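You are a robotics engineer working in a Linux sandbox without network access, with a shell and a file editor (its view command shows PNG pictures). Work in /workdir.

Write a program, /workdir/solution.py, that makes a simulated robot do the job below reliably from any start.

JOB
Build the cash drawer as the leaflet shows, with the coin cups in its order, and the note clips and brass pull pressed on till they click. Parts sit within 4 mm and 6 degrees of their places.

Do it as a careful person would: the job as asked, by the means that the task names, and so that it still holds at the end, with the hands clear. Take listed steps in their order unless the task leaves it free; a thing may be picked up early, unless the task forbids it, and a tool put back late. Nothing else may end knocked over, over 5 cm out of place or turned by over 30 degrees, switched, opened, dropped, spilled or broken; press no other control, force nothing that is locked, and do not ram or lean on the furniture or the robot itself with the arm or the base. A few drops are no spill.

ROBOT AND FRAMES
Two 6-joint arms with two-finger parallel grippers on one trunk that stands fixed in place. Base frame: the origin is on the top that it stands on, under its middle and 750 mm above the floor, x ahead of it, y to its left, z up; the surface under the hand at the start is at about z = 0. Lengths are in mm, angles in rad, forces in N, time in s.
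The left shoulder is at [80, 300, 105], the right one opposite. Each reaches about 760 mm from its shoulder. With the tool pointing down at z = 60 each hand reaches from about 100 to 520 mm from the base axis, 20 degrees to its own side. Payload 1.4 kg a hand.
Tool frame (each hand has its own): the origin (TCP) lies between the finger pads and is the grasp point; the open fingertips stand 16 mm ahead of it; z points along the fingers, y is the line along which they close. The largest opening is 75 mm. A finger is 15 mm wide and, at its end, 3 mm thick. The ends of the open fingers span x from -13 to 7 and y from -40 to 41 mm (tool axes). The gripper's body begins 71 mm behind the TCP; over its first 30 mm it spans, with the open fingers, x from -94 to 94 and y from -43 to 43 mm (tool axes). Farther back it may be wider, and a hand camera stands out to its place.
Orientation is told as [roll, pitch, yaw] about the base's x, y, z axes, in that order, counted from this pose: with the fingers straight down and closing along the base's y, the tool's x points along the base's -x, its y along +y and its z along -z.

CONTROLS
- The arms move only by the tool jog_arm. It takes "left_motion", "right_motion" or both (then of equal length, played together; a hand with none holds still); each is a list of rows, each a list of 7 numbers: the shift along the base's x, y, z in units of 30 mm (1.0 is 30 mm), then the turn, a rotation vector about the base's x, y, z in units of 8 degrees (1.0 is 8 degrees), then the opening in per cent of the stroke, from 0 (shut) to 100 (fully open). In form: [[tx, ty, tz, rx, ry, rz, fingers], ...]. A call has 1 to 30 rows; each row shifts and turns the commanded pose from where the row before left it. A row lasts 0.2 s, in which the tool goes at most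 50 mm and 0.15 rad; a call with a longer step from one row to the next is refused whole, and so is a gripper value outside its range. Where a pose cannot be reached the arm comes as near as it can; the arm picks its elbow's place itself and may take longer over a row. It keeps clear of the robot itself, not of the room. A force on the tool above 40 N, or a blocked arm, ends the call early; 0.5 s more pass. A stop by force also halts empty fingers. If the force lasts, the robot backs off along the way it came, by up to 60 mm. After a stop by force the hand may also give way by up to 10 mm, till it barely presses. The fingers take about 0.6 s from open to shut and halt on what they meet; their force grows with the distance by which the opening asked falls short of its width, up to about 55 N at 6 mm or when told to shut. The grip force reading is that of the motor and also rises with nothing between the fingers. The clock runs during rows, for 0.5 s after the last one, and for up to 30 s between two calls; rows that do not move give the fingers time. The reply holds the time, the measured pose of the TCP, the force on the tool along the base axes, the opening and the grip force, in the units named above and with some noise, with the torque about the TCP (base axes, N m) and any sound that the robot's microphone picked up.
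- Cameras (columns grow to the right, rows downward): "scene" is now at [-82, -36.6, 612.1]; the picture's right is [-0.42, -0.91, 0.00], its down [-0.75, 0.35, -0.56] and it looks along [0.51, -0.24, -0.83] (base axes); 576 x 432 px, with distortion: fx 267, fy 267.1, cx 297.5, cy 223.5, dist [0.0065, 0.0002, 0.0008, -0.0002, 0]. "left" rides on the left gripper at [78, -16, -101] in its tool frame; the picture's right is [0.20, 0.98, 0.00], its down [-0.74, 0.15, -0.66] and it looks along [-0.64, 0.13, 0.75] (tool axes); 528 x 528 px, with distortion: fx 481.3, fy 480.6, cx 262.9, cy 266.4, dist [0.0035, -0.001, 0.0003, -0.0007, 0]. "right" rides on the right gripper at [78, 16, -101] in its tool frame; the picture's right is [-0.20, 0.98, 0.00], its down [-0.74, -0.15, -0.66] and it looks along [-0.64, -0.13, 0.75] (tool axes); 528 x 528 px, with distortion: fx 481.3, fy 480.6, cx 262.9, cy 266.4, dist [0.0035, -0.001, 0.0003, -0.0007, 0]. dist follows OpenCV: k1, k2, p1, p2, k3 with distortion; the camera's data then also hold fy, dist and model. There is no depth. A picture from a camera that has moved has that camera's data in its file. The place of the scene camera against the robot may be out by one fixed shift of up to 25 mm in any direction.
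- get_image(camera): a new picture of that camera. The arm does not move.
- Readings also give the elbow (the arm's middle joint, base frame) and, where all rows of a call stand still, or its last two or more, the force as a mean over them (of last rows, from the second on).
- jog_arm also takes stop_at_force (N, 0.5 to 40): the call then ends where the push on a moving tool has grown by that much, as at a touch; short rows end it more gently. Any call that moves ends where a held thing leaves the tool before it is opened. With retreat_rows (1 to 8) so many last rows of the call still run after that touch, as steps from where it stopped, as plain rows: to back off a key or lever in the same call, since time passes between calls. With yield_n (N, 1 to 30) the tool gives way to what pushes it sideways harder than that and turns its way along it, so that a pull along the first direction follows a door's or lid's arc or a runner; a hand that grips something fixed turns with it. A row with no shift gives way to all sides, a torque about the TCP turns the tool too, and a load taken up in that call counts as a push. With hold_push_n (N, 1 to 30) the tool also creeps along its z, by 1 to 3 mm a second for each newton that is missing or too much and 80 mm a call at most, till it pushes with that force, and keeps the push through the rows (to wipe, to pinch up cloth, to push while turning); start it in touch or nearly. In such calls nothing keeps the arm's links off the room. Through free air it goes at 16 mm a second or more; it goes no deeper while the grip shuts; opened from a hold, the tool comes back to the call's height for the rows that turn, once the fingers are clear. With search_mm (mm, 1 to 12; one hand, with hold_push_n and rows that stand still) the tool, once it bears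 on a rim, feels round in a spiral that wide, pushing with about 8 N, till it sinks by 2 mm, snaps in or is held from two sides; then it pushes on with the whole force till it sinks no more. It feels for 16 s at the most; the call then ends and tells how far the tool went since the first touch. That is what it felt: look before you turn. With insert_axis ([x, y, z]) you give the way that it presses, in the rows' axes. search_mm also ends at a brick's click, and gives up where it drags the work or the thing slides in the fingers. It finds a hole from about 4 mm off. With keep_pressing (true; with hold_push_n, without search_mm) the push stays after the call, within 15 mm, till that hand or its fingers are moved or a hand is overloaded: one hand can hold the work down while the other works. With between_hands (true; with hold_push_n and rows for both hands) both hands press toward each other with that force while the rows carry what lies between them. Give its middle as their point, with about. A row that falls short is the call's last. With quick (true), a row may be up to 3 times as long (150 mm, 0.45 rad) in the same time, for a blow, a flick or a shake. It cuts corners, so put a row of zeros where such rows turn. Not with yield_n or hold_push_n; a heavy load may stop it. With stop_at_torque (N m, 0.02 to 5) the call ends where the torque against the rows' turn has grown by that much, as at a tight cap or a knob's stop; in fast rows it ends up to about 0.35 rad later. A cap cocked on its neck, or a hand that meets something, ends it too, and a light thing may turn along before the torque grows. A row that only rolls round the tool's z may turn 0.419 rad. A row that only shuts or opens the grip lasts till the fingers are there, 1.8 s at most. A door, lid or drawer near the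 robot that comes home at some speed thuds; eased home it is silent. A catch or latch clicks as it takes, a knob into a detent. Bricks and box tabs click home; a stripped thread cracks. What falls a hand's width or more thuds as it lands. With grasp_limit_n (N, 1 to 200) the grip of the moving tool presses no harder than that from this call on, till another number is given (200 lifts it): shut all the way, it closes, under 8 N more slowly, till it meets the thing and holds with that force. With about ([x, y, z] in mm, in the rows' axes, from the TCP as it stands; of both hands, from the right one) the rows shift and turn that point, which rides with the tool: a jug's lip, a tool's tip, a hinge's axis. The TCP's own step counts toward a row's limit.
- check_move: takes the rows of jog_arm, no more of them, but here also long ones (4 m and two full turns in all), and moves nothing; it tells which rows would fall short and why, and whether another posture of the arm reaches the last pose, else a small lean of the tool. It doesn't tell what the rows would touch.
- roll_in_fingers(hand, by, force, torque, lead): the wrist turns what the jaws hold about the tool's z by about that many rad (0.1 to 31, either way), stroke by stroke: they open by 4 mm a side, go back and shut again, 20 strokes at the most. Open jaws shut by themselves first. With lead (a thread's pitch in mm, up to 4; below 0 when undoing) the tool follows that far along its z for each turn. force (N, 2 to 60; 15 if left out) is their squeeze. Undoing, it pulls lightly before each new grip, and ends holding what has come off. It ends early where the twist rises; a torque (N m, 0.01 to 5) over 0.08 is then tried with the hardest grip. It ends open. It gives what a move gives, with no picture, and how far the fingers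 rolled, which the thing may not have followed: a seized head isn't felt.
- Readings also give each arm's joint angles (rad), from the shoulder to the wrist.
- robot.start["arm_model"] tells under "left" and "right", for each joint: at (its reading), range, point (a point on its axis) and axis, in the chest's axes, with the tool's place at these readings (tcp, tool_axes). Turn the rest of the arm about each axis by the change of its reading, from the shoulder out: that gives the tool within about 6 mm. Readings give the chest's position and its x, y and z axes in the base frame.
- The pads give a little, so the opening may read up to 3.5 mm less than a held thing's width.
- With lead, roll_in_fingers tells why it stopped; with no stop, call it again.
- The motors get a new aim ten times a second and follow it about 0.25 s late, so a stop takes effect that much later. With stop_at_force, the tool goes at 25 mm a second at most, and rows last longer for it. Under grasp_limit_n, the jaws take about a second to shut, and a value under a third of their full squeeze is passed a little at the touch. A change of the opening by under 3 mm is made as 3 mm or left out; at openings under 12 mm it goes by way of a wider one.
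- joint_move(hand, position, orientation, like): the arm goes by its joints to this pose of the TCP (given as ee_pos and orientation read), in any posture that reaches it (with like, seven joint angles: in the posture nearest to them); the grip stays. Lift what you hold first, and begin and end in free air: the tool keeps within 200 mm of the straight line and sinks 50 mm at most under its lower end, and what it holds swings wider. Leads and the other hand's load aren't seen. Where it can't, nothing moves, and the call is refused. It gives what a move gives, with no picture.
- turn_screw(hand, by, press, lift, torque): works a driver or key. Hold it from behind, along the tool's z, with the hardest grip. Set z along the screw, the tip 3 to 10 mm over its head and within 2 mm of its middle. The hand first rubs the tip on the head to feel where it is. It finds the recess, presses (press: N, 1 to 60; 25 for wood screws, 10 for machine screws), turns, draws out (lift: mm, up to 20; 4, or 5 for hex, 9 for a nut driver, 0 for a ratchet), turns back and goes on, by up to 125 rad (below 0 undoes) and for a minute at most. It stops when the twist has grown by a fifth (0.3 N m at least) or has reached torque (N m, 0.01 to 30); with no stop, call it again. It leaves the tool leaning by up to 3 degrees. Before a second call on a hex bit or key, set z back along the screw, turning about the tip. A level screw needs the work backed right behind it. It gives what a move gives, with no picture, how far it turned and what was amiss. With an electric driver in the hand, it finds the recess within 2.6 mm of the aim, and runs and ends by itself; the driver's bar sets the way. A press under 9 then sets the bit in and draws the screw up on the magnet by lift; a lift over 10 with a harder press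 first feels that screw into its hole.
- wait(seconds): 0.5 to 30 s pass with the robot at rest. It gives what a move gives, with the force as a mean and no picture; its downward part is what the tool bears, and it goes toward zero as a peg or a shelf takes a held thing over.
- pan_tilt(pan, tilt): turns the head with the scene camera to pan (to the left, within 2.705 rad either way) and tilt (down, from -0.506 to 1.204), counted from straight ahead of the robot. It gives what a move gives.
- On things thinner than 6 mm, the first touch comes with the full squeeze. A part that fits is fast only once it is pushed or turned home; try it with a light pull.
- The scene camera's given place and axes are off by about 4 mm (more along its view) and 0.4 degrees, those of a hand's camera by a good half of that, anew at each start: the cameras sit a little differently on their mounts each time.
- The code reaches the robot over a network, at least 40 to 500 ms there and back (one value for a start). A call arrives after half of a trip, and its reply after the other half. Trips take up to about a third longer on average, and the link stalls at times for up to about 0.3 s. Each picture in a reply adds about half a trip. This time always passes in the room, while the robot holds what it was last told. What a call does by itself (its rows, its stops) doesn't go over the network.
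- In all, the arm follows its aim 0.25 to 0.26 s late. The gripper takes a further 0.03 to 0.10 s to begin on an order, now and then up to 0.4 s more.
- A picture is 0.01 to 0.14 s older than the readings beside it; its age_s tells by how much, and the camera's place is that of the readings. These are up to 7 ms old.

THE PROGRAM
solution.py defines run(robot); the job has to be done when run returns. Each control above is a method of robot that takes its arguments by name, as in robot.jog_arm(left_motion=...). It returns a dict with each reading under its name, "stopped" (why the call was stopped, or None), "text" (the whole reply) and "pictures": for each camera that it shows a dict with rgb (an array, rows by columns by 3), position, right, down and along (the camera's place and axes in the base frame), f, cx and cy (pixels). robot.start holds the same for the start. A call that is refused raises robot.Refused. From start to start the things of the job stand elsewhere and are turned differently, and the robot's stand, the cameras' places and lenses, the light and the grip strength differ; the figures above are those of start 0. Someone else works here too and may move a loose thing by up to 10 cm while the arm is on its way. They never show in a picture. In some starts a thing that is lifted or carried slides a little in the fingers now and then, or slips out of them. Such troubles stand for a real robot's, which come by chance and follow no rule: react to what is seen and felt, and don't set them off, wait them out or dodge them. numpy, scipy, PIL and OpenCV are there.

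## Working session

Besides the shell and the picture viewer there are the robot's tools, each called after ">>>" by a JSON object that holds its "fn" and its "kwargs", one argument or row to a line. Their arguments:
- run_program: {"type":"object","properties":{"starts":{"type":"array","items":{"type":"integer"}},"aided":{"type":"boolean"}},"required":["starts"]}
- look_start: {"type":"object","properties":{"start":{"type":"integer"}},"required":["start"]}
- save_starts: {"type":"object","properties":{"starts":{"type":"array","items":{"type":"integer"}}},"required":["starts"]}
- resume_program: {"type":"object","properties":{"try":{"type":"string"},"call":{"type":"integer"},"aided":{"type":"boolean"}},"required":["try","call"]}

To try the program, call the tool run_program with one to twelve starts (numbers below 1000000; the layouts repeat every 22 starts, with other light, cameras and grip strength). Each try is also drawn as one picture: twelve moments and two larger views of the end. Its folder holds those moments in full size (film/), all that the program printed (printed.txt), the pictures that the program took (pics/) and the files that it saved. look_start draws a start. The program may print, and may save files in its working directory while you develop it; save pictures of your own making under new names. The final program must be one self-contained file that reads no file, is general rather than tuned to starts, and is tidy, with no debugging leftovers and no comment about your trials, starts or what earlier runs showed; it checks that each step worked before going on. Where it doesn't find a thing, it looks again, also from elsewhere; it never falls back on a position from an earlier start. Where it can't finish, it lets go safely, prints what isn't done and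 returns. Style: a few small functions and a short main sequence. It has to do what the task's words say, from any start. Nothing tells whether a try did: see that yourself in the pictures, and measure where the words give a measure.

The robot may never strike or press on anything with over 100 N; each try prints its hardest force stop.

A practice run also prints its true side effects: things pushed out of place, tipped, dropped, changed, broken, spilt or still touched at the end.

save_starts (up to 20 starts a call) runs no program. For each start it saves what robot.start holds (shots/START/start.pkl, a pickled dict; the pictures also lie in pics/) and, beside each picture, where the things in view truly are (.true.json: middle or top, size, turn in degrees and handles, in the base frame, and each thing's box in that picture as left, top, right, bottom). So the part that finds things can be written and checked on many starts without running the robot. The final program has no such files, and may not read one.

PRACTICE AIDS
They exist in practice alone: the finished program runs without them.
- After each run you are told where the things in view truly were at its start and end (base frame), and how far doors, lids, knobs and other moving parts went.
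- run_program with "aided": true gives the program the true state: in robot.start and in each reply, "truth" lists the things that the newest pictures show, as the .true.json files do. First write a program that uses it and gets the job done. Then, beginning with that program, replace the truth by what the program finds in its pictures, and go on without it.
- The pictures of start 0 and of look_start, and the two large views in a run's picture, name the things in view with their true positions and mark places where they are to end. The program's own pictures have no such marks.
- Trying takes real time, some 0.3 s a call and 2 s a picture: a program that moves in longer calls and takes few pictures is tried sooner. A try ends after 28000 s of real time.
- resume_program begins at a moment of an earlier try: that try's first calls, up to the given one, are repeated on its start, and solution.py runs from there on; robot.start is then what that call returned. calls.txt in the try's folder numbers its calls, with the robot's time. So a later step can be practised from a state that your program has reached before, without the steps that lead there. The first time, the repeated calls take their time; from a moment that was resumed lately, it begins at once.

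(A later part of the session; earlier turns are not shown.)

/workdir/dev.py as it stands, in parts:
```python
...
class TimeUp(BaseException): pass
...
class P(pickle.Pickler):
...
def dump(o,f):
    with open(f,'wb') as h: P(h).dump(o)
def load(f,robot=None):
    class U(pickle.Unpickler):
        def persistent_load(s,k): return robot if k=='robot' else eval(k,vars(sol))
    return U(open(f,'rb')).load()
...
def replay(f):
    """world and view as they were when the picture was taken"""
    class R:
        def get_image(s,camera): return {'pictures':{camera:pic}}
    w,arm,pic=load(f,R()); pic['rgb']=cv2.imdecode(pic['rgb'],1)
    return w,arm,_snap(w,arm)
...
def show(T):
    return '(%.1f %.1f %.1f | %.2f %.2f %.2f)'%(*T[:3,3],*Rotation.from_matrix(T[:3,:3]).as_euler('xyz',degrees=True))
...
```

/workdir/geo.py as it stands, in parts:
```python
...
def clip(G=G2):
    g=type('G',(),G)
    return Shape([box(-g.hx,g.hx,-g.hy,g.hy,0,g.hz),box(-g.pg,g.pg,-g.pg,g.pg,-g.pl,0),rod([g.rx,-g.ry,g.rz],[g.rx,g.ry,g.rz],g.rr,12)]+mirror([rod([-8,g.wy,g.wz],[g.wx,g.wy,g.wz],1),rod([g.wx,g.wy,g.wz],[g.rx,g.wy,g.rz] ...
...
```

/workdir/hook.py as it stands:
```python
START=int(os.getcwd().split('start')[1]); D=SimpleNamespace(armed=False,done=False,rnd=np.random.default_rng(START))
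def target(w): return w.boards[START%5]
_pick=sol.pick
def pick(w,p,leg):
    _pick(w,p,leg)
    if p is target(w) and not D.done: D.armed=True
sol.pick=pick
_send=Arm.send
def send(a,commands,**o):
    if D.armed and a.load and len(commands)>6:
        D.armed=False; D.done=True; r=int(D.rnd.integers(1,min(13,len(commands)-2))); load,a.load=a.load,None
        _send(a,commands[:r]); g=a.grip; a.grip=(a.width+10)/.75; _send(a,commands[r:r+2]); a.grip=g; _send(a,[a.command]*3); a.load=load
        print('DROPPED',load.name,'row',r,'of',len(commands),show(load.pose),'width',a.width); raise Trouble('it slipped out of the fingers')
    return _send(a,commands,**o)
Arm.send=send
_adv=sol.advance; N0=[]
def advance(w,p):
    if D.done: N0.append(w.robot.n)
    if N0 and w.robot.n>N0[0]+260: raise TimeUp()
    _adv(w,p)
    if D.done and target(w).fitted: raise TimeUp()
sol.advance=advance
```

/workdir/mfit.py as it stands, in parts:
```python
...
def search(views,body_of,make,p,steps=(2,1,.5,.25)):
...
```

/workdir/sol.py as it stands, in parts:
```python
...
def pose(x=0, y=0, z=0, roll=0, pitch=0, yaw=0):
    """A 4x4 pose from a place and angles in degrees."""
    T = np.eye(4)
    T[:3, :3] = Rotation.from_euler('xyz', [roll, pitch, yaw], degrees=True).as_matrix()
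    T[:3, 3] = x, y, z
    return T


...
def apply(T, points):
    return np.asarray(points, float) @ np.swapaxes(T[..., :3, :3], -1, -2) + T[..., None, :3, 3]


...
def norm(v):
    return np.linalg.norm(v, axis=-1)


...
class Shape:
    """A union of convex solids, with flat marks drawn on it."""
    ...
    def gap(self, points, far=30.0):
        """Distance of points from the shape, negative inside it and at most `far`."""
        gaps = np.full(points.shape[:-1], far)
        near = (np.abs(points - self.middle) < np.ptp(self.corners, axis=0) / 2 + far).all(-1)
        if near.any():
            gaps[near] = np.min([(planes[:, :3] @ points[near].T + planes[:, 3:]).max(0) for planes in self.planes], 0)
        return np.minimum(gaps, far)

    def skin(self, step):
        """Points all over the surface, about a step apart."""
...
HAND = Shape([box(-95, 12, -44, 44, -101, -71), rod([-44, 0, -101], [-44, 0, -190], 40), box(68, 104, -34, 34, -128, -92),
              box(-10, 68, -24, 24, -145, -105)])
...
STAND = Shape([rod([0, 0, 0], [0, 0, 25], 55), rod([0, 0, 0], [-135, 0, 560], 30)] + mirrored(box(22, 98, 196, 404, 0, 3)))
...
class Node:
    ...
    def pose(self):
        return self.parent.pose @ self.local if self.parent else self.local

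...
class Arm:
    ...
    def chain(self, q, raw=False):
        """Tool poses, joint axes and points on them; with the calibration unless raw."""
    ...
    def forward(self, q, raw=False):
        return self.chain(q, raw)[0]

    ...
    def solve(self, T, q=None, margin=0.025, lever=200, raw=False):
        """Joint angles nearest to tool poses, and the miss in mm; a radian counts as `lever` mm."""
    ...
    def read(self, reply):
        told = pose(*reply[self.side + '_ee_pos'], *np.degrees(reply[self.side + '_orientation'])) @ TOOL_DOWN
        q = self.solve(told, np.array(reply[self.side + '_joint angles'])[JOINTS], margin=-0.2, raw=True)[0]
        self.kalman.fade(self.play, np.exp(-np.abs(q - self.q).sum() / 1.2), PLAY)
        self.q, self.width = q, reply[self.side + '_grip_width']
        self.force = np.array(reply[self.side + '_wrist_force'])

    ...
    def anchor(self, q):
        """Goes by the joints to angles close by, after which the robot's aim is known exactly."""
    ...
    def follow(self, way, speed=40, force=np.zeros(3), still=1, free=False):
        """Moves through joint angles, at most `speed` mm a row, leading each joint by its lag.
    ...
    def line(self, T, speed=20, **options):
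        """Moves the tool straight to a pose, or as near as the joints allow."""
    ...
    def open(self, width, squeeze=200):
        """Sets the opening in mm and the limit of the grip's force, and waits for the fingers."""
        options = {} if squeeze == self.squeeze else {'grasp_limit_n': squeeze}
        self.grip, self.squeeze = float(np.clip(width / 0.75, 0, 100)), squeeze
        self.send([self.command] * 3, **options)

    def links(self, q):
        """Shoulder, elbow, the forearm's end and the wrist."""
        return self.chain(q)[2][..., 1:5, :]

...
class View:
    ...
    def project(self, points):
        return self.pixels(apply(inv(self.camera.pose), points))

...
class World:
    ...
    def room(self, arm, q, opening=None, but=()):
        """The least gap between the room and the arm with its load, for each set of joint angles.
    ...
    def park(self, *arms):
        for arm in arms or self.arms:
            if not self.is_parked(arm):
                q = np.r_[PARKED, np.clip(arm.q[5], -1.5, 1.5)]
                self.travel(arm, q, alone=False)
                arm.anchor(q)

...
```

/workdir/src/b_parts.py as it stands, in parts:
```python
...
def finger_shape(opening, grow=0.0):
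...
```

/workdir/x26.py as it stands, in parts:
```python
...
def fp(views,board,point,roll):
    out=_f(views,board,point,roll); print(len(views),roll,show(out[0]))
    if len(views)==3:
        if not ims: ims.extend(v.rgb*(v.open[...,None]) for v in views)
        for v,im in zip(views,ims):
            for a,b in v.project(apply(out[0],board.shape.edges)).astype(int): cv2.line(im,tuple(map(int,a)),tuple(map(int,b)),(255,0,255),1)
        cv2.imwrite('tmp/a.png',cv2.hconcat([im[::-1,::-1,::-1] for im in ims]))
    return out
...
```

```bash
cd /workdir; sed -n '/^FOUND divider \[278\]/,/^RECOVER \[338\]/p' runs/045_start3/log.txt | grep -v "stops so far: 1, the hardest at 42 N$\|  board " | cut -c1-330; ls runs/045_start7 | grep -v "^[ov]0"; cat runs/045_start7/printed.txt
```

```text
FOUND divider [278] (289.3 -218.8 2.9 | 89.91 0.09 -13.92)
LOCATED divider [278] (289.3 -218.8 2.9 | 89.91 0.09 -13.92)
  fit 282 cam 0.5mm 0.02deg 1.2s jig 0.85/8, case 0.84/52, rack 0.84/44, clip ho 0.82/21, back bo 0.86/35, cross r 0.82/19, divider 0.84/17, divider 0.85/23, oak fro 0.85/38, red cup 0.79/9, green c 0.80/12, blue cu 0.83/6, yellow  0.81/10 d0.5/0.0, black c 0.84/11, white c 0.82/12, note cl 0.86/6, note cl 0.86/6, note cl 0.86/7
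LEG divider  left grasp 335 w34 c5.0 tilt 30 skew 0 -> PASS home tilt 90 14s
  fit 285 cam 4.0mm 0.57deg 0.3s jig 0.75/2, case 0.68/38, rack 0.57/18
  fit 285 cam 0.6mm 0.04deg 0.1s divider 0.82/63
  fit 287 cam 0.6mm 0.17deg 0.1s jig 0.68/3, case 0.72/38, rack 0.58/20
  fit 287 cam 0.2mm 0.03deg 0.1s divider 0.84/63
   over [287] T(0.7 2.8 0.0|-0 t90) C(-0.8 -2.6)
   [290] left hand out of reach, approached as far as the arm can: row 2 (row 2: the arm would meet the robot's body; short by 5.0 mm and 0.0 rad)
FOLLOW FAILED from [ 1.52  0.72  1.24  0.96  2.01 -1.87] to [ 1.47  0.78  1.3   0.81  2.01 -1.92] at [ 1.52  0.72  1.25  0.94  2.01 -1.87] cmd [ 1.52  0.73  1.26  0.93  2.   -1.88] (199.8 -193.0 56.3 | 179.63 -29.77 -14.23)
divider: the left arm was held back
RECOVER [290] [('left', 45.9, False), ('right', 74.7, False)]
locate divider [294]
find divider [294]
 examine [ 289.33 -218.83    2.98] [294]
  fit 296 cam 2.7mm 0.41deg 0.4s jig 0.60/4, case 0.76/40, rack 0.75/149, cross r 0.81/32
  fit 298 cam 3.7mm 0.64deg 0.5s jig 0.78/18, case 0.80/73, rack 0.69/124, back bo 0.60/20, cross r 0.80/29, oak fro 0.75/54
  fit 300 cam 3.1mm 0.58deg 1.1s jig 0.80/36, case 0.79/59, rack 0.74/106, back bo 0.80/8, cross r 0.81/35, oak fro 0.85/2
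FOUND divider [300] (289.1 -218.7 3.0 | 90.01 0.02 -14.02)
LOCATED divider [300] (289.1 -218.7 3.0 | 90.01 0.02 -14.02)
  fit 305 cam 0.0mm 0.00deg 0.5s jig 0.85/8, case 0.82/52, rack 0.84/44, clip ho 0.78/21, back bo 0.86/34, cross r 0.81/19, divider 0.84/17, divider 0.85/23, oak fro 0.85/38, red cup 0.79/9, green c 0.81/12, blue cu 0.81/6, yellow  0.82/10, black c 0.84/11, white c 0.82/12, note cl 0.86/6, note cl 0.86/6, note cl 0.86/6, brass p
LEG divider  right grasp 335 w34 c5.0 tilt 30 skew 0 -> PASS home tilt 90 14s
   [307] right hand out of reach, approached as far as the arm can: row 5 (row 5: the arm would meet the robot's body; short by 5.0 mm and 0.052 rad)
  fit 308 cam 2.5mm 0.70deg 1.3s jig 0.50/18, case 0.48/57, cross r 0.54/8
  fit 308 cam 0.0mm 0.00deg 0.2s divider 0.38/58
  fit 308 cam 0.1mm 0.03deg 0.6s divider 0.84/55 d6.5/0.6
  fit 310 cam 0.4mm 0.22deg 0.3s jig 0.54/17, case 0.48/59, cross r 0.56/10
  fit 310 cam 0.2mm 0.03deg 0.1s divider 0.84/63
  fit 312 cam 2.1mm 0.63deg 0.7s jig 0.75/17, case 0.73/60, cross r 0.87/4
  fit 312 cam 0.0mm 0.00deg 0.1s divider 0.27/61
  fit 312 cam 0.0mm 0.01deg 0.4s divider 0.86/50 d6.0/0.5
   over [312] T(0.6 2.6 1.8|0 t90) C(-0.9 -2.6)
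   [315] stops so far: 1, the hardest at 42 N / stopped in row 20 (right hand): the force on the tool passed its limit at 42 N (the readings are from after the stop) (hand on the robot's body); the commanded pose is now the measured one
FOLLOW FAILED from [ 1.32 -0.42  2.5   1.18  2.1  -1.59] to [ 1.07 -0.29  2.73  0.66  2.08 -1.9 ] at [ 1.13 -0.36  2.59  0.98  1.96 -1.8 ] cmd [ 1.13 -0.36  2.59  0.98  1.96 -1.8 ] (197.6 -188.5 39.0 | 177.85 -22.26 -13.40)
divider: the right arm was stopped: stopped in row 20 (right hand): the force on the tool passed its limit at 42 N (the readings are from after the stop) (hand on the robot's body); the commanded pose is now the measured one
RECOVER [315] [('left', 75.0, False), ('right', 45.6, False)]
locate divider [319]
find divider [319]
 examine [ 289.35 -218.58    1.24] [319]
  fit 321 cam 0.8mm 0.25deg 0.7s jig 0.82/69, case 0.81/75, rack 0.81/90, back bo 0.75/15, cross r 0.82/41, divider 0.63/3, oak fro 0.85/17
  fit 323 cam 0.9mm 0.09deg 1.3s jig 0.84/12, case 0.75/57, rack 0.77/168, back bo 0.58/3, cross r 0.81/26, oak fro 0.79/77
  fit 325 cam 0.6mm 0.18deg 0.5s case 0.75/104, rack 0.78/165, cross r 0.70/9, oak fro 0.85/5
FOUND divider [325] (289.2 -218.6 3.0 | 89.99 0.05 -14.04)
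LOCATED divider [325] (289.2 -218.6 3.0 | 89.99 0.05 -14.04)
  fit 329 cam 0.0mm 0.00deg 0.5s jig 0.85/8, case 0.82/52, rack 0.84/44, clip ho 0.84/21, back bo 0.85/34, cross r 0.81/20, divider 0.84/17, divider 0.85/23, oak fro 0.85/38, red cup 0.79/9, green c 0.81/12, blue cu 0.82/6, yellow  0.81/10, black c 0.84/11, white c 0.82/12, note cl 0.86/6, note cl 0.86/6, note cl 0.86/6, brass p
LEG divider  left grasp 335 w34 c5.0 tilt 30 skew 0 -> PASS home tilt 90 8s
  fit 332 cam 3.1mm 0.44deg 0.4s jig 0.84/2, case 0.70/38, rack 0.65/20
  fit 332 cam 0.2mm 0.05deg 0.1s divider 0.82/62
  fit 334 cam 0.7mm 0.10deg 0.1s jig 0.71/3, case 0.74/38, rack 0.61/20
  fit 334 cam 0.1mm 0.04deg 0.1s divider 0.83/64
   over [334] T(0.8 2.7 0.0|-0 t90) C(-0.7 -2.5)
FOLLOW FAILED from [ 1.52  0.72  1.24  0.97  2.02 -1.86] to [ 1.47  0.78  1.3   0.81  2.01 -1.92] at [ 1.51  0.72  1.25  0.95  2.01 -1.87] cmd [ 1.51  0.73  1.26  0.94  2.   -1.88] (201.4 -191.2 56.9 | 179.91 -29.53 -14.20)
divider: the left arm was held back
RECOVER [338] [('left', 45.9, False), ('right', 74.7, False)]
calls.txt
ck0105.pkl
ck0172.pkl
ck0219.pkl
film
film.png
log.txt
pics
printed.txt
solution.py
tr0236.pkl
travel236.pkl
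```

```bash
cd /workdir; cat > x30.py <<'EOF'
from dev import *
for f,k in (('runs/045_start3/tr0290.pkl',0),('runs/045_start3/tr0315.pkl',1),('runs/045_start3/tr0338.pkl',0)):
    w,_=load(f); a=w.arms[k]
    print(a.side,a.q,show(a.pose),'other',a.other.q)
    print(' room',w.room(a,a.q[None],but=[w.boards[2],w.boards[3]]), 'parked-assumed',w.room(a,a.q[None],but=[w.boards[2],w.boards[3],a.other]))
    print(' links',a.links(a.q).round(0).tolist(),' other',a.other.links(a.other.q).round(0).tolist())
    for name,sh in [('finger',finger_shape(46))]+[('hand%d'%i,Shape([s])) for i,s in enumerate(HAND.solids)]:
        P=apply(a.forward(a.q,raw=True),sh.skin(7)); R=w.arms[1]
        d=norm(P[:,:2]-R.points[0,:2]); i=d.argmin(); j=norm(P[:,:2]).argmin(); m=P[:,0].argmin()
        print('  ',name,'to right column',d[i].round(),P[i].round(),' to mast',P[j].round(),' rearmost',P[m].round())
print(w.arms[1].points.round(0))
EOF
python x30.py; grep -l "robot's body" runs/0[34]*/log.txt | head -20; grep -h -A1 "robot's body" runs/0[34]*/log.txt | cut -c1-200 | head -30
```

```text
left [ 1.52  0.72  1.25  0.94  2.01 -1.87] (199.8 -193.0 56.3 | 179.63 -29.77 -14.23) other [-1.75  0.    1.55  1.11  1.57 -1.5 ]
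 room [4.6] parked-assumed [4.6]
 links [[69.0, 275.0, 102.0], [75.0, 98.0, 297.0], [83.0, -150.0, 252.0], [84.0, -201.0, 185.0]]  other [[27.0, -324.0, 107.0], [27.0, -323.0, 371.0], [-17.0, -564.0, 435.0], [-30.0, -637.0, 396.0]]
   finger to right column 86.0 [  75. -216.   89.]  to mast [  87. -120.   87.]  rearmost [  66. -213.   95.]
   hand0 to right column 90.0 [  71. -211.   87.]  to mast [  77. -120.  105.]  rearmost [  58. -205.  113.]
   hand1 to right column 100.0 [ 103. -209.  137.]  to mast [  55. -123.  196.]  rearmost [  38. -148.  193.]
   hand2 to right column 155.0 [ 191. -216.  212.]  to mast [ 205. -150.  206.]  rearmost [ 191. -216.  212.]
   hand3 to right column 123.0 [ 117. -191.  190.]  to mast [ 128. -144.  185.]  rearmost [ 117. -191.  190.]
right [ 1.13 -0.36  2.59  0.98  1.96 -1.8 ] (197.6 -188.5 39.0 | 177.85 -22.26 -13.40) other [-1.75 -0.01  1.56  1.09  1.58  1.51]
 room [3.9] parked-assumed [3.9]
 links [[38.0, -286.0, 107.0], [-1.0, -369.0, 354.0], [97.0, -161.0, 250.0], [115.0, -123.0, 178.0]]  other [[65.0, 315.0, 102.0], [65.0, 313.0, 366.0], [24.0, 553.0, 432.0], [12.0, 621.0, 384.0]]
   finger to right column 88.0 [  94. -219.   86.]  to mast [ 115. -127.   71.]  rearmost [  94. -219.   86.]
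   hand0 to right column 91.0 [  98. -217.   77.]  to mast [ 107. -126.   91.]  rearmost [  89. -211.  105.]
   hand1 to right column 114.0 [ 120. -203.  113.]  to mast [  97. -125.  183.]  rearmost [  80. -150.  184.]
   hand2 to right column 191.0 [ 233. -219.  185.]  to mast [ 247. -154.  174.]  rearmost [ 233. -219.  185.]
   hand3 to right column 144.0 [ 158. -194.  172.]  to mast [ 168. -148.  164.]  rearmost [ 158. -194.  172.]
left [ 1.51  0.72  1.25  0.95  2.01 -1.87] (201.4 -191.2 56.9 | 179.91 -29.53 -14.20) other [-1.75 -0.01  1.55  1.11  1.58  1.5 ]
 room [6.05] parked-assumed [6.05]
 links [[70.0, 276.0, 102.0], [76.0, 98.0, 297.0], [84.0, -150.0, 253.0], [86.0, -200.0, 186.0]]  other [[26.0, -323.0, 107.0], [27.0, -321.0, 371.0], [-17.0, -560.0, 438.0], [-30.0, -633.0, 400.0]]
   finger to right column 87.0 [  77. -215.   90.]  to mast [  89. -119.   88.]  rearmost [  68. -212.   97.]
   hand0 to right column 91.0 [  73. -210.   88.]  to mast [  79. -119.  107.]  rearmost [  60. -205.  115.]
   hand1 to right column 102.0 [ 106. -209.  138.]  to mast [  57. -122.  198.]  rearmost [  40. -148.  195.]
   hand2 to right column 158.0 [ 193. -215.  213.]  to mast [ 208. -149.  207.]  rearmost [ 193. -215.  213.]
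   hand3 to right column 125.0 [ 120. -190.  191.]  to mast [ 130. -144.  187.]  rearmost [ 120. -190.  191.]
[[  60. -300.   64.]
 [  80. -300.  105.]
 [ 196. -299.  342.]
 [ 447. -297.  368.]
 [ 485. -296.  293.]
 [ 445. -296.  258.]]
runs/030_start18/log.txt
runs/035_start23/log.txt
runs/035_start24/log.txt
runs/038_start61/log.txt
runs/045_start3/log.txt
   [1295] left hand out of reach, approached as far as the arm can: row 2 (row 2: the arm would meet the robot's body; short by 4.0 mm and 0.0 rad)
  fit 1296 cam 0.3mm 0.19deg 0.4s jig 0.57/18, case 0.78/25, rack 0.63/47, oak fro 0.77/103, blue cu 0.56/8, black c 0.61/4
--
   [714] left hand out of reach, approached as far as the arm can: row 5 (row 5: the arm would meet the robot's body; short by 4.0 mm and 0.0 rad)
   [715] left hand out of reach, approached as far as the arm can: row 2 (row 2: the arm would meet the robot's body; short by 4.0 mm and 0.017 rad)
   [716] left hand out of reach, approached as far as the arm can: row 1 (row 1: the arm would meet the robot's body; short by 5.0 mm and 0.017 rad)
green cup: the hand does not get to it
--
   [736] left hand out of reach, approached as far as the arm can: row 3 (row 3: the arm would meet the robot's body; short by 8.0 mm and 0.0 rad)
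   [737] left hand out of reach, approached as far as the arm can: row 1 (row 1: the arm would meet the robot's body; short by 11.0 mm and 0.017 rad)
   [738] left hand out of reach, approached as far as the arm can: row 1 (row 1: the arm would meet the robot's body; short by 9.0 mm and 0.017 rad)
   [739] left hand out of reach, approached as far as the arm can: row 1 (row 1: the arm would meet the robot's body; short by 10.0 mm and 0.017 rad)
green cup: the hand does not get to it
--
   [759] right hand out of reach, approached as far as the arm can: row 7 (row 7: the arm would meet the robot's body; short by 6.0 mm and 0.0 rad)
FOLLOW FAILED from [ 1.38 -0.24  2.32  1.31  1.72 -0.99] to [ 1.34 -0.21  2.49  1.1   1.73 -1.04] at [ 1.36 -0.23  2.42  1.2   1.72 -1.02] cmd [ 1.35 -0.21  2.43  1.19  1.73 -1.03] (137.6 -192.9 45.2 
--
   [782] left hand out of reach, approached as far as the arm can: row 4 (row 4: the arm would meet the robot's body; short by 5.0 mm and 0.0 rad)
   [783] left hand out of reach, approached as far as the arm can: row 1 (row 1: the arm would meet the robot's body; short by 6.0 mm and 0.017 rad)
green cup: the hand does not get to it
--
   [823] left hand out of reach, approached as far as the arm can: row 1 (row 1: the arm would meet the robot's body; short by 11.0 mm and 0.035 rad)
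FOLLOW FAILED from [ 1.47 -0.2   2.4   0.83  2.1   1.6 ] to [ 1.75 -0.22  2.03  1.38  2.09  1.93] at [ 1.48 -0.2   2.4   0.83  2.1   1.6 ] cmd [ 1.48 -0.18  2.39  0.83  2.09  1.61] (134.1 87.7 26.6 | 
--
   [972] left hand out of reach, approached as far as the arm can: row 18 (row 18: the arm would meet the robot's body; short by 10.0 mm and 0.035 rad)
FOLLOW FAILED from [-1.75  0.    1.55  1.11  1.57  0.73] to [ 1.81 -0.07  2.3   1.18  2.02 -0.41] at [ 1.83 -0.22  2.18  1.28  2.04 -0.45] cmd [ 1.83 -0.2   2.19  1.26  2.03 -0.44] (117.1 134.0 116.8 
--
   [555] right hand out of reach, approached as far as the arm can: row 10 (row 10: the arm would meet the robot's body; short by 3.0 mm and 0.0 rad)
 hold [559] width 3.0 (1.1 -0.2 -1.1 | 0.14 0.06 0.42)
--
```

View /workdir/runs/045_start3/film.png

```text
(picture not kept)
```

```bash
cd /workdir; grep "^  left b\|^  right b" runs/045_start3/log.txt runs/045_start0/log.txt | cut -c1-200; python - <<'EOF'
from dev import *
w,arm,v=replay('runs/045_start3/v0282.pkl')
im=cv2.resize(v.rgb,None,fx=2,fy=2,interpolation=cv2.INTER_CUBIC)
for a in w.arms:
    for raw,c in((True,(0,255,0)),(False,(255,0,0))):
        P=a.chain(a.q,raw)[2]; P=np.r_[[P[0]*[1,1,0]],P]
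        uv=(v.project(P)*2+.5).astype(int)
        for p,q in zip(uv,uv[1:]): cv2.line(im,tuple(map(int,p)),tuple(map(int,q)),c,1); cv2.circle(im,tuple(map(int,p)),3,c,1)
cv2.imwrite('tmp/a.png',im[...,::-1])
EOF
```

```text
runs/045_start3/log.txt:  right b [-30.32  -5.81  -8.44] d [ 0.07 -0.05 -2.04 -5.21 -0.3   1.55] k [-0.02  0.04 -0.18 -0.2  -0.21 -0.05] mount [ 0.4   0.72 -3.36 -0.08  0.11  0.07]
runs/045_start3/log.txt:  left b [11.67 -6.22 -5.38] d [ 0.74 -0.8   0.1   2.66  2.73 -1.03] k [ 0.48 -0.15 -0.59 -0.34  0.14  0.12] mount [-0.42  0.76  1.47 -0.11  0.23  0.23]
runs/045_start0/log.txt:  right b [ 21.68  -2.89 -12.06] d [-0.57 -0.31 -1.05  5.36 -1.79  2.06] k [-0.06  0.27  0.15  0.05 -0.05  0.08] mount [ 0.6   1.35  2.77 -0.18  0.13  0.1 ]
runs/045_start0/log.txt:  left b [-1.44 -0.74 -2.69] d [ 0.5  -0.63  0.1  -1.13  1.09  0.31] k [-0.01  0.61  0.11 -0.17  0.08  0.23] mount [ 0.03 -0.4  -1.39 -0.08 -0.13 -0.11]
```

View /workdir/tmp/a.png

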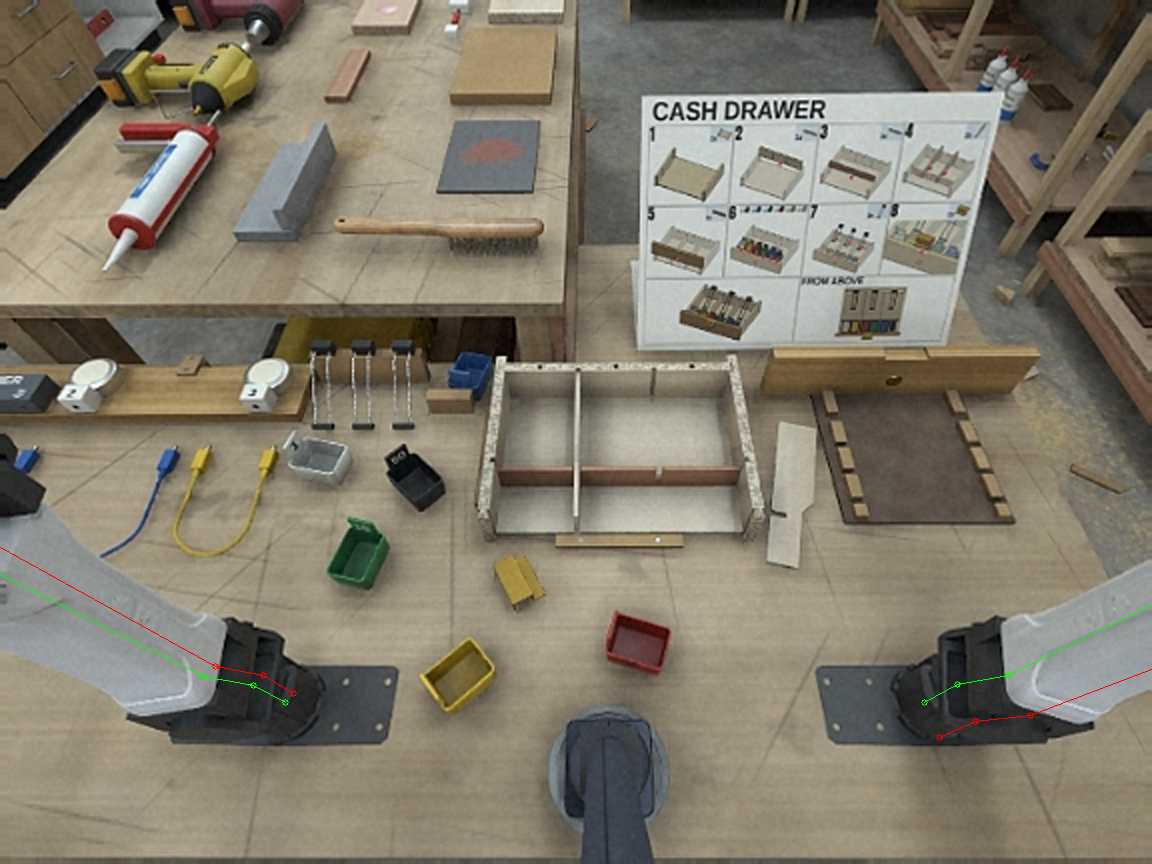

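```bash
cd /workdir; cat > x30.py <<'EOF'
from dev import *
import glob,re
def probe(w,a,q,width):
    out=[]
    qt=a.solve(a.forward(q),q,margin=-.2,raw=True)[0]
    for name,sh in [('finger',finger_shape(round(width)))]+[('hand%d'%i,Shape([s])) for i,s in enumerate(HAND.solids)]:
        P=apply(a.forward(q),sh.skin(7))
        for b in w.arms:
            qb=qt if b is a else b.solve(b.pose,b.q,margin=-.2,raw=True)[0]
            L=b.chain(qb,True)[2]; s,e=L[1],L[2]; u=e-s; t=np.clip((P-s)@u/(u@u),-.4,1); d=norm(P-s-t[:,None]*u); i=d.argmin()
            ax=b.chain(qb,True)[1][1]
            out.append((d[i].round(),name,b.side,'t%.2f'%t[i],P[i].round(),'along axis %.0f'%((P[i]-s)@ax),'col %.0f'%norm(P[:,:2]-b.points[0,:2]).min()))
        g=STAND.gap(P,90.); out.append((g.min().round()+52,name,'stand',P[g.argmin()].round()))
    return min(out,key=lambda o:o[0])
for run in ('030_start18','035_start23','035_start24','038_start61','045_start3'):
    L=open('runs/%s/log.txt'%run).read()
    for m in re.finditer(r"\[(\d+)\][^\n]*?(left|right) hand[^\n]*robot's body[^\n]*",L):
        n=int(m.group(1)); fs=[f for k in (0,1,2,3) for f in glob.glob('runs/%s/[tv]*%04d.pkl'%(run,n+k)) if 'travel' not in f]
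        if not fs: continue
        try: o=load(fs[0],SimpleNamespace())
        except Exception as e: print(run,n,'old'); continue
        w=o[0]; a=w.arms[m.group(2)=='right']
        print(run,n,fs[0][-10:],a.side,a.q,probe(w,a,a.q,a.width),'shift',[w.kalman.x[b.shift].round() for b in w.arms])
EOF
python x30.py
```

```text
035_start23 714 tr0717.pkl left [ 1.42  0.66  1.18  0.89  1.29 -0.57] (np.float64(85.0), 'finger', 'right', 't0.15', array([  98., -246.,  145.]), 'along axis 25', 'col 65') shift [array([ 8., -2., -1.]), array([-12.,   1.,  -1.])]
035_start23 715 tr0717.pkl left [ 1.42  0.66  1.18  0.89  1.29 -0.57] (np.float64(85.0), 'finger', 'right', 't0.15', array([  98., -246.,  145.]), 'along axis 25', 'col 65') shift [array([ 8., -2., -1.]), array([-12.,   1.,  -1.])]
035_start23 716 tr0717.pkl left [ 1.42  0.66  1.18  0.89  1.29 -0.57] (np.float64(85.0), 'finger', 'right', 't0.15', array([  98., -246.,  145.]), 'along axis 25', 'col 65') shift [array([ 8., -2., -1.]), array([-12.,   1.,  -1.])]
035_start23 736 tr0739.pkl left [ 1.47  0.69  1.17  1.07  1.48 -1.93] (np.float64(88.0), 'finger', 'stand', array([ 130., -221.,   39.])) shift [array([ 8., -2., -2.]), array([-12.,   1.,  -1.])]
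035_start23 737 tr0739.pkl left [ 1.47  0.69  1.17  1.07  1.48 -1.93] (np.float64(88.0), 'finger', 'stand', array([ 130., -221.,   39.])) shift [array([ 8., -2., -2.]), array([-12.,   1.,  -1.])]
035_start23 738 tr0739.pkl left [ 1.47  0.69  1.17  1.07  1.48 -1.93] (np.float64(88.0), 'finger', 'stand', array([ 130., -221.,   39.])) shift [array([ 8., -2., -2.]), array([-12.,   1.,  -1.])]
035_start23 739 tr0739.pkl left [ 1.47  0.69  1.17  1.07  1.48 -1.93] (np.float64(88.0), 'finger', 'stand', array([ 130., -221.,   39.])) shift [array([ 8., -2., -2.]), array([-12.,   1.,  -1.])]
035_start23 759 tr0759.pkl right [ 1.36 -0.23  2.42  1.2   1.72 -1.02] (np.float64(68.0), 'finger', 'right', 't-0.33', array([ 116., -215.,   32.]), 'along axis -42', 'col 89') shift [array([ 8., -2., -2.]), array([-12.,   0.,  -1.])]
035_start23 782 tr0785.pkl left [ 1.42  0.66  1.19  0.89  1.3  -0.56] (np.float64(85.0), 'finger', 'right', 't0.14', array([  97., -245.,  141.]), 'along axis 24', 'col 66') shift [array([ 8., -2., -2.]), array([-12.,   0.,  -1.])]
035_start23 783 tr0785.pkl left [ 1.42  0.66  1.19  0.89  1.3  -0.56] (np.float64(85.0), 'finger', 'right', 't0.14', array([  97., -245.,  141.]), 'along axis 24', 'col 66') shift [array([ 8., -2., -2.]), array([-12.,   0.,  -1.])]
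035_start23 823 tr0823.pkl left [ 1.48 -0.2   2.4   0.83  2.1   1.6 ] (np.float64(66.0), 'hand2', 'stand', array([-18.,  44.,  85.])) shift [array([ 8., -2., -2.]), array([-12.,   0.,  -1.])]
035_start24 972 tr0972.pkl left [ 1.83 -0.22  2.18  1.28  2.04 -0.45] (np.float64(88.0), 'hand2', 'left', 't0.51', array([101., 233., 252.]), 'along axis 55', 'col 79') shift [array([ 7., -0., -3.]), array([ 5., -6., -0.])]
045_start3 290 tr0290.pkl left [ 1.52  0.72  1.25  0.94  2.01 -1.87] (np.float64(103.0), 'finger', 'stand', array([  89., -190.,   54.])) shift [array([ 9., -5., -3.]), array([-30.,  -4.,   2.])]
045_start3 307 /v0308.pkl right [ 1.36 -0.45  2.41  1.33  2.08 -1.53] (np.float64(61.0), 'finger', 'right', 't-0.10', array([  58., -213.,  107.]), 'along axis 3', 'col 79') shift [array([ 8., -5., -3.]), array([-30.,  -4.,   2.])]
045_start3 315 tr0315.pkl right [ 1.13 -0.36  2.59  0.98  1.96 -1.8 ] (np.float64(50.0), 'finger', 'right', 't-0.30', array([  83., -205.,   52.]), 'along axis 3', 'col 95') shift [array([ 8., -5., -3.]), array([-30.,  -4.,   2.])]
045_start3 338 tr0338.pkl left [ 1.51  0.72  1.25  0.95  2.01 -1.87] (np.float64(104.0), 'finger', 'stand', array([  91., -189.,   55.])) shift [array([ 9., -4., -3.]), array([-30.,  -4.,   2.])]
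```

```bash
cd /workdir; cat > hook.py <<'EOF'
import re
def probe(w):
    for arm in w.arms: arm.line(pose(-60, 0, 110) @ arm.pose, 30, free=True)
    w.park()
    rnd=np.random.default_rng(int(os.getcwd().split('start')[1])); out=[]; shown=0
    for arm in w.arms:
        s=1 if arm.side=='left' else -1
        q0=np.array([0,0.1,1.5,1.4,1.57,0]); q0[0]=0.9
        arm.follow([np.r_[0,PARKED[1:],0],q0],44,free=True); arm.anchor(q0)
        n=0
        while n<170:
            c=np.array([[60,300*s],[60,-300*s],[0,0]][rnd.integers(3)],float); ang=rnd.uniform(-1.4,1.4)
            if c[1]: ang=abs(ang)*-np.sign(c[1])*(1 if rnd.random()<.8 else -1)
            d=np.array([np.cos(ang),np.sin(ang),0]); z=rnd.choice([5,15,30,52,52,80])
            R=pose(yaw=rnd.uniform(0,360))@pose(roll=rnd.uniform(-10,10),pitch=rnd.uniform(-35,35))@TOOL_DOWN
            Ts=np.array([pose(*(np.r_[c,z]+d*r))@R for r in np.linspace(270,70,21)])
            q,miss=arm.solve(Ts,raw=True)
            k=np.argmax(np.r_[miss,9]>1)
            if k<8: continue
            Ts,q=Ts[:k],q[:k]
            way=np.r_[arm.forward(np.linspace(q0,arm.solve(pose(z=120)@Ts[0],q[0],raw=True,lever=40)[0],9),raw=True),Ts]
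            rows=np.c_[np.diff(way[:,:3,3],axis=0)/30,Rotation.from_matrix(way[1:,:3,:3]@way[:-1,:3,:3].swapaxes(1,2)).as_rotvec(degrees=True)/8,np.full(len(way)-1,50)]
            try: r=w.robot.check_move(**{arm.side+'_motion':rows.tolist()})
            except w.robot.Refused as e: continue
            t=r['text'] if isinstance(r,dict) else r; n+=1
            if shown<8 and 'body' in t: print(t); shown+=1
            out.append((arm.side,Ts,q,t,arm.other.q))
        w.park(arm)
    pickle.dump(out,open('probe.pkl','wb')); dump((w,None),'ck0000.pkl'); raise TimeUp()
sol.get_ready=probe
EOF
cp hook.py probe_hook.py
```

```text
(no output)
```

>>> {"fn": "run_program", "kwargs": {
  "starts": [3,0],
  "aided": true
}}

```text
start 3: the program ran to its end; ended at 66 s after 354 calls; force stops 0; side effects: none; picture: runs/046_start3/film.png
truly, at the start (base frame, mm): notched cross rail middle [346.0, -360.0, 23.0], turned -90.0 degrees; drawer divider middle [270.0, -360.0, 29.0], turned -90.0 degrees; drawer divider middle [308.0, -360.0, 29.0], turned -90.0 degrees; grooved back board middle [388.0, -360.0, 32.0], turned -90.0 degrees; oak drawer front middle [440.0, -360.0, 41.0], turned -90.0 degrees; coin cup middle [323.0, 330.0, 27.0], turned -13.0 degrees; coin cup middle [138.0, 175.0, 27.0], turned 38.0 degrees; coin cup middle [110.0, -30.0, 27.0], turned -17.0 degrees; coin cup middle [201.0, 259.0, 27.0], turned -103.0 degrees; coin cup middle [455.0, 172.0, 27.0], turned 77.0 degrees; coin cup middle [295.0, 215.0, 27.0], turned -43.0 degrees; note clip middle [426.0, 350.0, 34.0], turned -90.0 degrees; note clip middle [426.0, 300.0, 34.0], turned -90.0 degrees; note clip middle [426.0, 250.0, 34.0], turned -90.0 degrees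; brass edge pull middle [180.0, 91.0, 9.0], turned 29.0 degrees; yellow plug middle [331.0, 400.0, 7.0], turned -90.0 degrees
truly, at the end (base frame, mm): notched cross rail middle [346.0, -360.0, 23.0], turned -90.0 degrees; drawer divider middle [270.0, -360.0, 29.0], turned -90.0 degrees; drawer divider middle [308.0, -360.0, 29.0], turned -90.0 degrees; grooved back board middle [388.0, -360.0, 32.0], turned -90.0 degrees; oak drawer front middle [440.0, -360.0, 41.0], turned -90.0 degrees; coin cup middle [323.0, 330.0, 27.0], turned -13.0 degrees; coin cup middle [138.0, 175.0, 27.0], turned 38.0 degrees; coin cup middle [110.0, -30.0, 27.0], turned -17.0 degrees; coin cup middle [201.0, 259.0, 27.0], turned -103.0 degrees; coin cup middle [455.0, 172.0, 27.0], turned 77.0 degrees; coin cup middle [295.0, 215.0, 27.0], turned -43.0 degrees; note clip middle [426.0, 350.0, 34.0], turned -90.0 degrees; note clip middle [426.0, 300.0, 34.0], turned -90.0 degrees; note clip middle [426.0, 250.0, 34.0], turned -90.0 degrees; brass edge pull middle [180.0, 91.0, 9.0], turned 29.0 degrees; blue lead middle [238.0, 605.0, 3.0]
TIME UP
END t=66 calls=354 real=120 cpu=7

start 0: the program ran to its end; ended at 240 s after 354 calls; force stops 0; side effects: none; picture: runs/046_start0/film.png
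truly, at the start (base frame, mm): notched cross rail middle [346.0, -560.0, 23.0], turned -90.0 degrees; drawer divider middle [270.0, -560.0, 29.0], turned -90.0 degrees; drawer divider middle [308.0, -560.0, 29.0], turned -90.0 degrees; grooved back board middle [388.0, -560.0, 32.0], turned -90.0 degrees; oak drawer front middle [440.0, -560.0, 41.0], turned -90.0 degrees; coin cup middle [95.0, 53.0, 27.0], turned -154.0 degrees; coin cup middle [310.0, 141.0, 27.0], turned -92.0 degrees; coin cup middle [320.0, 43.0, 27.0], turned 139.0 degrees; coin cup middle [194.0, -11.0, 27.0], turned -81.0 degrees; coin cup middle [121.0, -109.0, 27.0], turned -78.0 degrees; coin cup middle [190.0, 93.0, 27.0], turned 108.0 degrees; note clip middle [426.0, 150.0, 34.0], turned -90.0 degrees; note clip middle [426.0, 100.0, 34.0], turned -90.0 degrees; note clip middle [426.0, 50.0, 34.0], turned -90.0 degrees; brass edge pull middle [455.0, -21.0, 9.0], turned 37.0 degrees; yellow plug middle [331.0, 280.0, 7.0], turned -90.0 degrees
truly, at the end (base frame, mm): notched cross rail middle [346.0, -560.0, 23.0], turned -90.0 degrees; drawer divider middle [270.0, -560.0, 29.0], turned -90.0 degrees; drawer divider middle [308.0, -560.0, 29.0], turned -90.0 degrees; grooved back board middle [388.0, -560.0, 32.0], turned -90.0 degrees; oak drawer front middle [440.0, -560.0, 41.0], turned -90.0 degrees; coin cup middle [95.0, 53.0, 27.0], turned -154.0 degrees; coin cup middle [310.0, 141.0, 27.0], turned -92.0 degrees; coin cup middle [320.0, 43.0, 27.0], turned 139.0 degrees; coin cup middle [194.0, -11.0, 27.0], turned -81.0 degrees; coin cup middle [121.0, -109.0, 27.0], turned -78.0 degrees; coin cup middle [190.0, 93.0, 27.0], turned 108.0 degrees; note clip middle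 [426.0, 150.0, 34.0], turned -90.0 degrees; note clip middle [426.0, 100.0, 34.0], turned -90.0 degrees; note clip middle [426.0, 50.0, 34.0], turned -90.0 degrees; brass edge pull middle [455.0, -21.0, 9.0], turned 37.0 degrees; blue lead middle [238.0, 405.0, 3.0]
TIME UP
END t=240 calls=354 real=249 cpu=6
```

```bash
cd /workdir; head -c 2500 runs/046_start3/log.txt
```

```text
left hand would fall short: row 21, 22, 23, 24, 25, 26, 27, 28, 29 (row 21: the arm would meet the robot's body; short by 8.0 mm and 0.0 rad; no clear posture reaches the last pose from here)
left hand would fall short: row 24, 25, 26, 27, 28, 29 (row 24: the arm would meet the robot's body; short by 4.0 mm and 0.0 rad; no clear posture reaches the last pose from here)
left hand would fall short: row 20, 21, 22, 23, 24, 25, 26, 27, 28, 29 (row 20: the arm would meet the robot's body; short by 12.0 mm and 0.0 rad; no clear posture reaches the last pose from here)
left hand would fall short: row 27, 28, 29 (row 27: the arm would meet the robot's body; short by 4.0 mm and 0.0 rad; no clear posture reaches the last pose from here)
left hand would fall short: row 23, 24, 25, 26, 27, 28, 29 (row 23: the arm would meet the robot's body; short by 5.0 mm and 0.0 rad; no clear posture reaches the last pose from here)
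left hand would fall short: row 19, 20, 21, 22, 23 (row 19: the arm would meet the robot's body; short by 6.0 mm and 0.0 rad; no clear posture reaches the last pose from here; it does with the tool turned by [-0.192, 0.489, -0.07] rad about the base axes)
left hand would fall short: row 9, 10, 11, 12, 13, 14, 15, 16, 17, 18, 19, 20, 21 (row 9: the arm would meet the robot's body; short by 83.0 mm and 0.297 rad; another posture of the arm reaches the last pose)
left hand would fall short: row 27, 28, 29 (row 27: the arm would meet the robot's body; short by 4.0 mm and 0.0 rad; no clear posture reaches the last pose from here)
TIME UP
END t=66 calls=354 real=120 cpu=7
```

```bash
cd /workdir; cat > x31.py <<'EOF'
from dev import *
import re
D=[]
for run in ('046_start3','046_start0'):
    w,_=load('runs/%s/ck0000.pkl'%run)
    for side,Ts,q,t,oq in pickle.load(open('runs/%s/probe.pkl'%run,'rb')):
        a=w.arms[side=='right']; m=re.search(r"\(row (\d+): (.*?); short by (\S+) mm and (\S+) rad",t)
        if not m: D.append((run,a,q[-1],oq,False)); continue
        k=int(m.group(1))-9
        if 'body' not in m.group(2) or k<1 or float(m.group(4))>0.02: continue
        f=min(1,float(m.group(3))/10)
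        D.append((run,a,q[k]*(1-f)+q[k-1]*f,oq,True))
def seg(P,s,e,lo=0,hi=1):
    u=e-s; t=np.clip((P-s)@u/(u@u),lo,hi); return norm(P-s-t[:,None]*u)
G=[finger_shape(38).skin(7)]+[Shape([s]).skin(12) for s in HAND.solids]; lab=np.concatenate([[i]*len(g) for i,g in enumerate(G)]); G=np.vstack(G)
if __name__=='__main__':
  rows=[]
  for run,a,q,oq,hit in D:
    if not hit: continue
    P=apply(a.forward(q),G); L=a.links(q); O=a.other.links(oq)
    bones=np.vstack([np.linspace(x,y,8) for x,y in zip(L[1:],L[2:])])
    c={'own':seg(P,L[0],L[1],-.4)-52,'other':a.other.column.gap(P,200.),'stand':STAND.gap(P,200.),'b-other':a.other.column.gap(bones,200.)-45,'b-stand':STAND.gap(bones,200.)-45}
    k=min(c,key=lambda k:c[k].min()); i=c[k].argmin(); s=1 if a.side=='left' else -1
    p=(bones if k[0]=='b' else P)[i]*[1,s,1]
    rows.append((k,c[k].min(),p,-1 if k[0]=='b' else lab[i],G[i] if k[0]!='b' else 0,run[-1]))
  for k in ('own','other','stand','b-other','b-stand'):
    r=sorted([r for r in rows if r[0]==k],key=lambda r:-r[1]); 
    if not r: continue
    print(k,len(r),np.percentile([x[1] for x in r],[0,10,25,50,75,90,100]).round())
    for x in r[:14]: print('    %.0f'%x[1],x[2].round(),x[3],np.round(x[4]),x[5])
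EOF
python x31.py
```

```text
own 313 [-52. -34. -20. -10.   1.  11.  37.]
    37 [114. 192.  55.] 0 [-50. -35. -36.] 0
    36 [ 86. 180.  77.] 1 [ 12.  44. -71.] 3
    35 [142. 220.  70.] 0 [-59. -37. -42.] 3
    33 [140. 229.  90.] 0 [-29. -41. -58.] 3
    31 [ 84. 204. 130.] 3 [ 104.  -34. -128.] 3
    31 [106. 191.  41.] 0 [ 6. 22. 16.] 0
    31 [121. 210.  94.] 1 [-34.  44. -71.] 3
    30 [110. 188.  40.] 0 [-95.  40. -51.] 3
    25 [ 81. 431.  37.] 0 [-5. 22. 16.] 0
    23 [ 93. 213. 123.] 3 [104. -34. -92.] 0
    23 [ 68. 189. 203.] 3 [104.  -7. -92.] 3
    21 [142. 268. 114.] 3 [ 73.  34. -92.] 0
    21 [140. 233.  86.] 0 [-27. -37. -42.] 0
    21 [115. 370. 109.] 0 [ 10. -44. -65.] 3
other 21 [-28. -19. -11.  -1.   6.  12.  31.]
    31 [ 126. -245.   74.] 0 [-95.  44. -70.] 0
    25 [ 139. -292.  127.] 1 [-95. -44. -71.] 3
    12 [ 101. -249.  148.] 0 [-95.  29. -51.] 0
    10 [ 113. -269.  159.] 0 [-95.  44. -70.] 3
    9 [ 107. -255.   96.] 0 [-95. -29. -51.] 0
    6 [ 104. -258.  144.] 0 [-95.  29. -51.] 3
    4 [ 100. -257.  118.] 0 [-95. -22. -51.] 0
    3 [  90. -254.   98.] 0 [-95.  40. -51.] 3
    3 [ 105. -269.  135.] 0 [-95. -21. -51.] 0
    1 [ 104. -270.   99.] 0 [-95. -21. -51.] 0
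    -1 [  95. -260.  146.] 0 [-95.  21. -51.] 0
    -3 [  92. -261.  118.] 0 [-95.  40. -51.] 3
    -7 [  32. -264.  141.] 3 [104. -34. -92.] 0
    -8 [  97. -278.  103.] 0 [-95. -40. -51.] 0
stand 168 [-25.   2.  14.  20.  24.  31.  41.]
    41 [ 52. -18.  71.] 0 [-95.  40. -51.] 0
    41 [100. 156.  44.] 0 [-38.  32. -29.] 0
    38 [136. 400.  41.] 0 [-8. 21. 12.] 3
    37 [ 38.   0. 141.] 0 [-25.  41. -57.] 0
    36 [ 112. -186.   39.] 0 [ -5. -19.  16.] 0
    36 [ 105. -181.   39.] 0 [ 6. 19. 16.] 3
    35 [43. 24. 69.] 0 [  6. -22.  16.] 0
    35 [ 86. -18.  56.] 0 [-20.  25.  -8.] 3
    35 [ 46. -17.  70.] 0 [ 6. 22. 16.] 0
    35 [ 96. 175.  38.] 0 [ -5. -19.  16.] 0
    33 [  96. -169.   36.] 0 [ 6. 19. 16.] 0
    33 [  90. -168.   36.] 0 [-5. 19. 16.] 0
    33 [ 122. -165.   36.] 0 [-58.  36. -39.] 0
    32 [ 82. 436.  33.] 0 [ -4.  32. -29.] 3
b-other 21 [-11.  -1.  10.  18.  24.  26.  40.]
    40 [  85. -164.  174.] -1 0 3
    29 [ 112. -186.  189.] -1 0 3
    26 [  53. -171.  172.] -1 0 0
    26 [ 116. -192.  161.] -1 0 0
    25 [  44. -176.  215.] -1 0 3
    24 [ 155. -216.  180.] -1 0 3
    24 [ 105. -189.  204.] -1 0 0
    21 [ 150. -210.  172.] -1 0 3
    20 [ 122. -200.  170.] -1 0 0
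    19 [ 111. -197.  229.] -1 0 3
    18 [  70. -180.  163.] -1 0 3
    17 [ 126. -205.  233.] -1 0 3
    14 [ 147. -221.  183.] -1 0 3
    13 [ 143. -218.  189.] -1 0 3
b-stand 8 [-6. -4. -1. 13. 15. 19. 24.]
    24 [ 21.  80. 167.] -1 0 3
    16 [ 53.  40. 120.] -1 0 3
    14 [ 25.  -2. 296.] -1 0 3
    13 [ 26.  37. 223.] -1 0 0
    13 [ 42. -26. 177.] -1 0 0
    -0 [ 32.   0. 203.] -1 0 3
    -3 [ 13.  -4. 261.] -1 0 3
    -6 [ 17. -19. 203.] -1 0 0
```

```bash
cd /workdir; cat > x32.py <<'EOF'
from x31 import *
from scipy.optimize import minimize
H=[]
for run,a,q,oq,hit in D:
    if hit:
        L=a.links(q); H.append((apply(a.forward(q),G),L,np.vstack([np.linspace(x,y,8) for x,y in zip(L[1:],L[2:])]),a))
def bx(P,lo,hi): return np.maximum(lo-P,P-hi).max(-1)
def gaps(x):
    h,gx,gy,r,rc,rs,rb=x; out=[]
    for P,L,B,a in H:
        Q=np.c_[P[:,0],np.abs(P[:,1]),P[:,2]]; o=a.other.points[0,:2]
        out.append([bx(Q,np.array([22-gx,196-gy,0]),np.array([98+gx,404+gy,h])).min(),seg(P,L[0],L[1],0).min()-r,norm(P[:,:2]-o).min()-rc,STAND.gap(P,200.).min()-rs,norm(B[:,:2]-o).min()-rb])
    return np.array(out)
def cost(x):
    e=gaps(x).min(1)-17; return np.where(e>0,3*e,-e).mean()
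x0=np.array([30,0,0,45,55,0,100.]); print(cost(x0))
r=minimize(cost,x0,method='Powell',options={'maxfev':260,'xtol':.5}); print(r.x,r.fun); g=gaps(r.x)
for k in range(5): e=g.min(1)[g.argmin(1)==k]; print(k,len(e),np.percentile(e,[0,10,25,50,75,90,100]).round() if len(e) else '')
EOF
time python x32.py
```

```text
17.827873718958447
[ 48.38  -8.57   4.17  46.87  26.6    6.29 -77.98] 15.188872016289976
0 111 [-9.  4.  9. 14. 17. 19. 29.]
1 254 [-45. -28. -12.  -0.  17.  21.  28.]
2 2 [17. 17. 17. 17. 17. 17. 17.]
3 164 [-31.  -5.   5.  13.  17.  23.  35.]
4 0 
real	1m11.652s
user	1m10.626s
sys	0m0.071s
```

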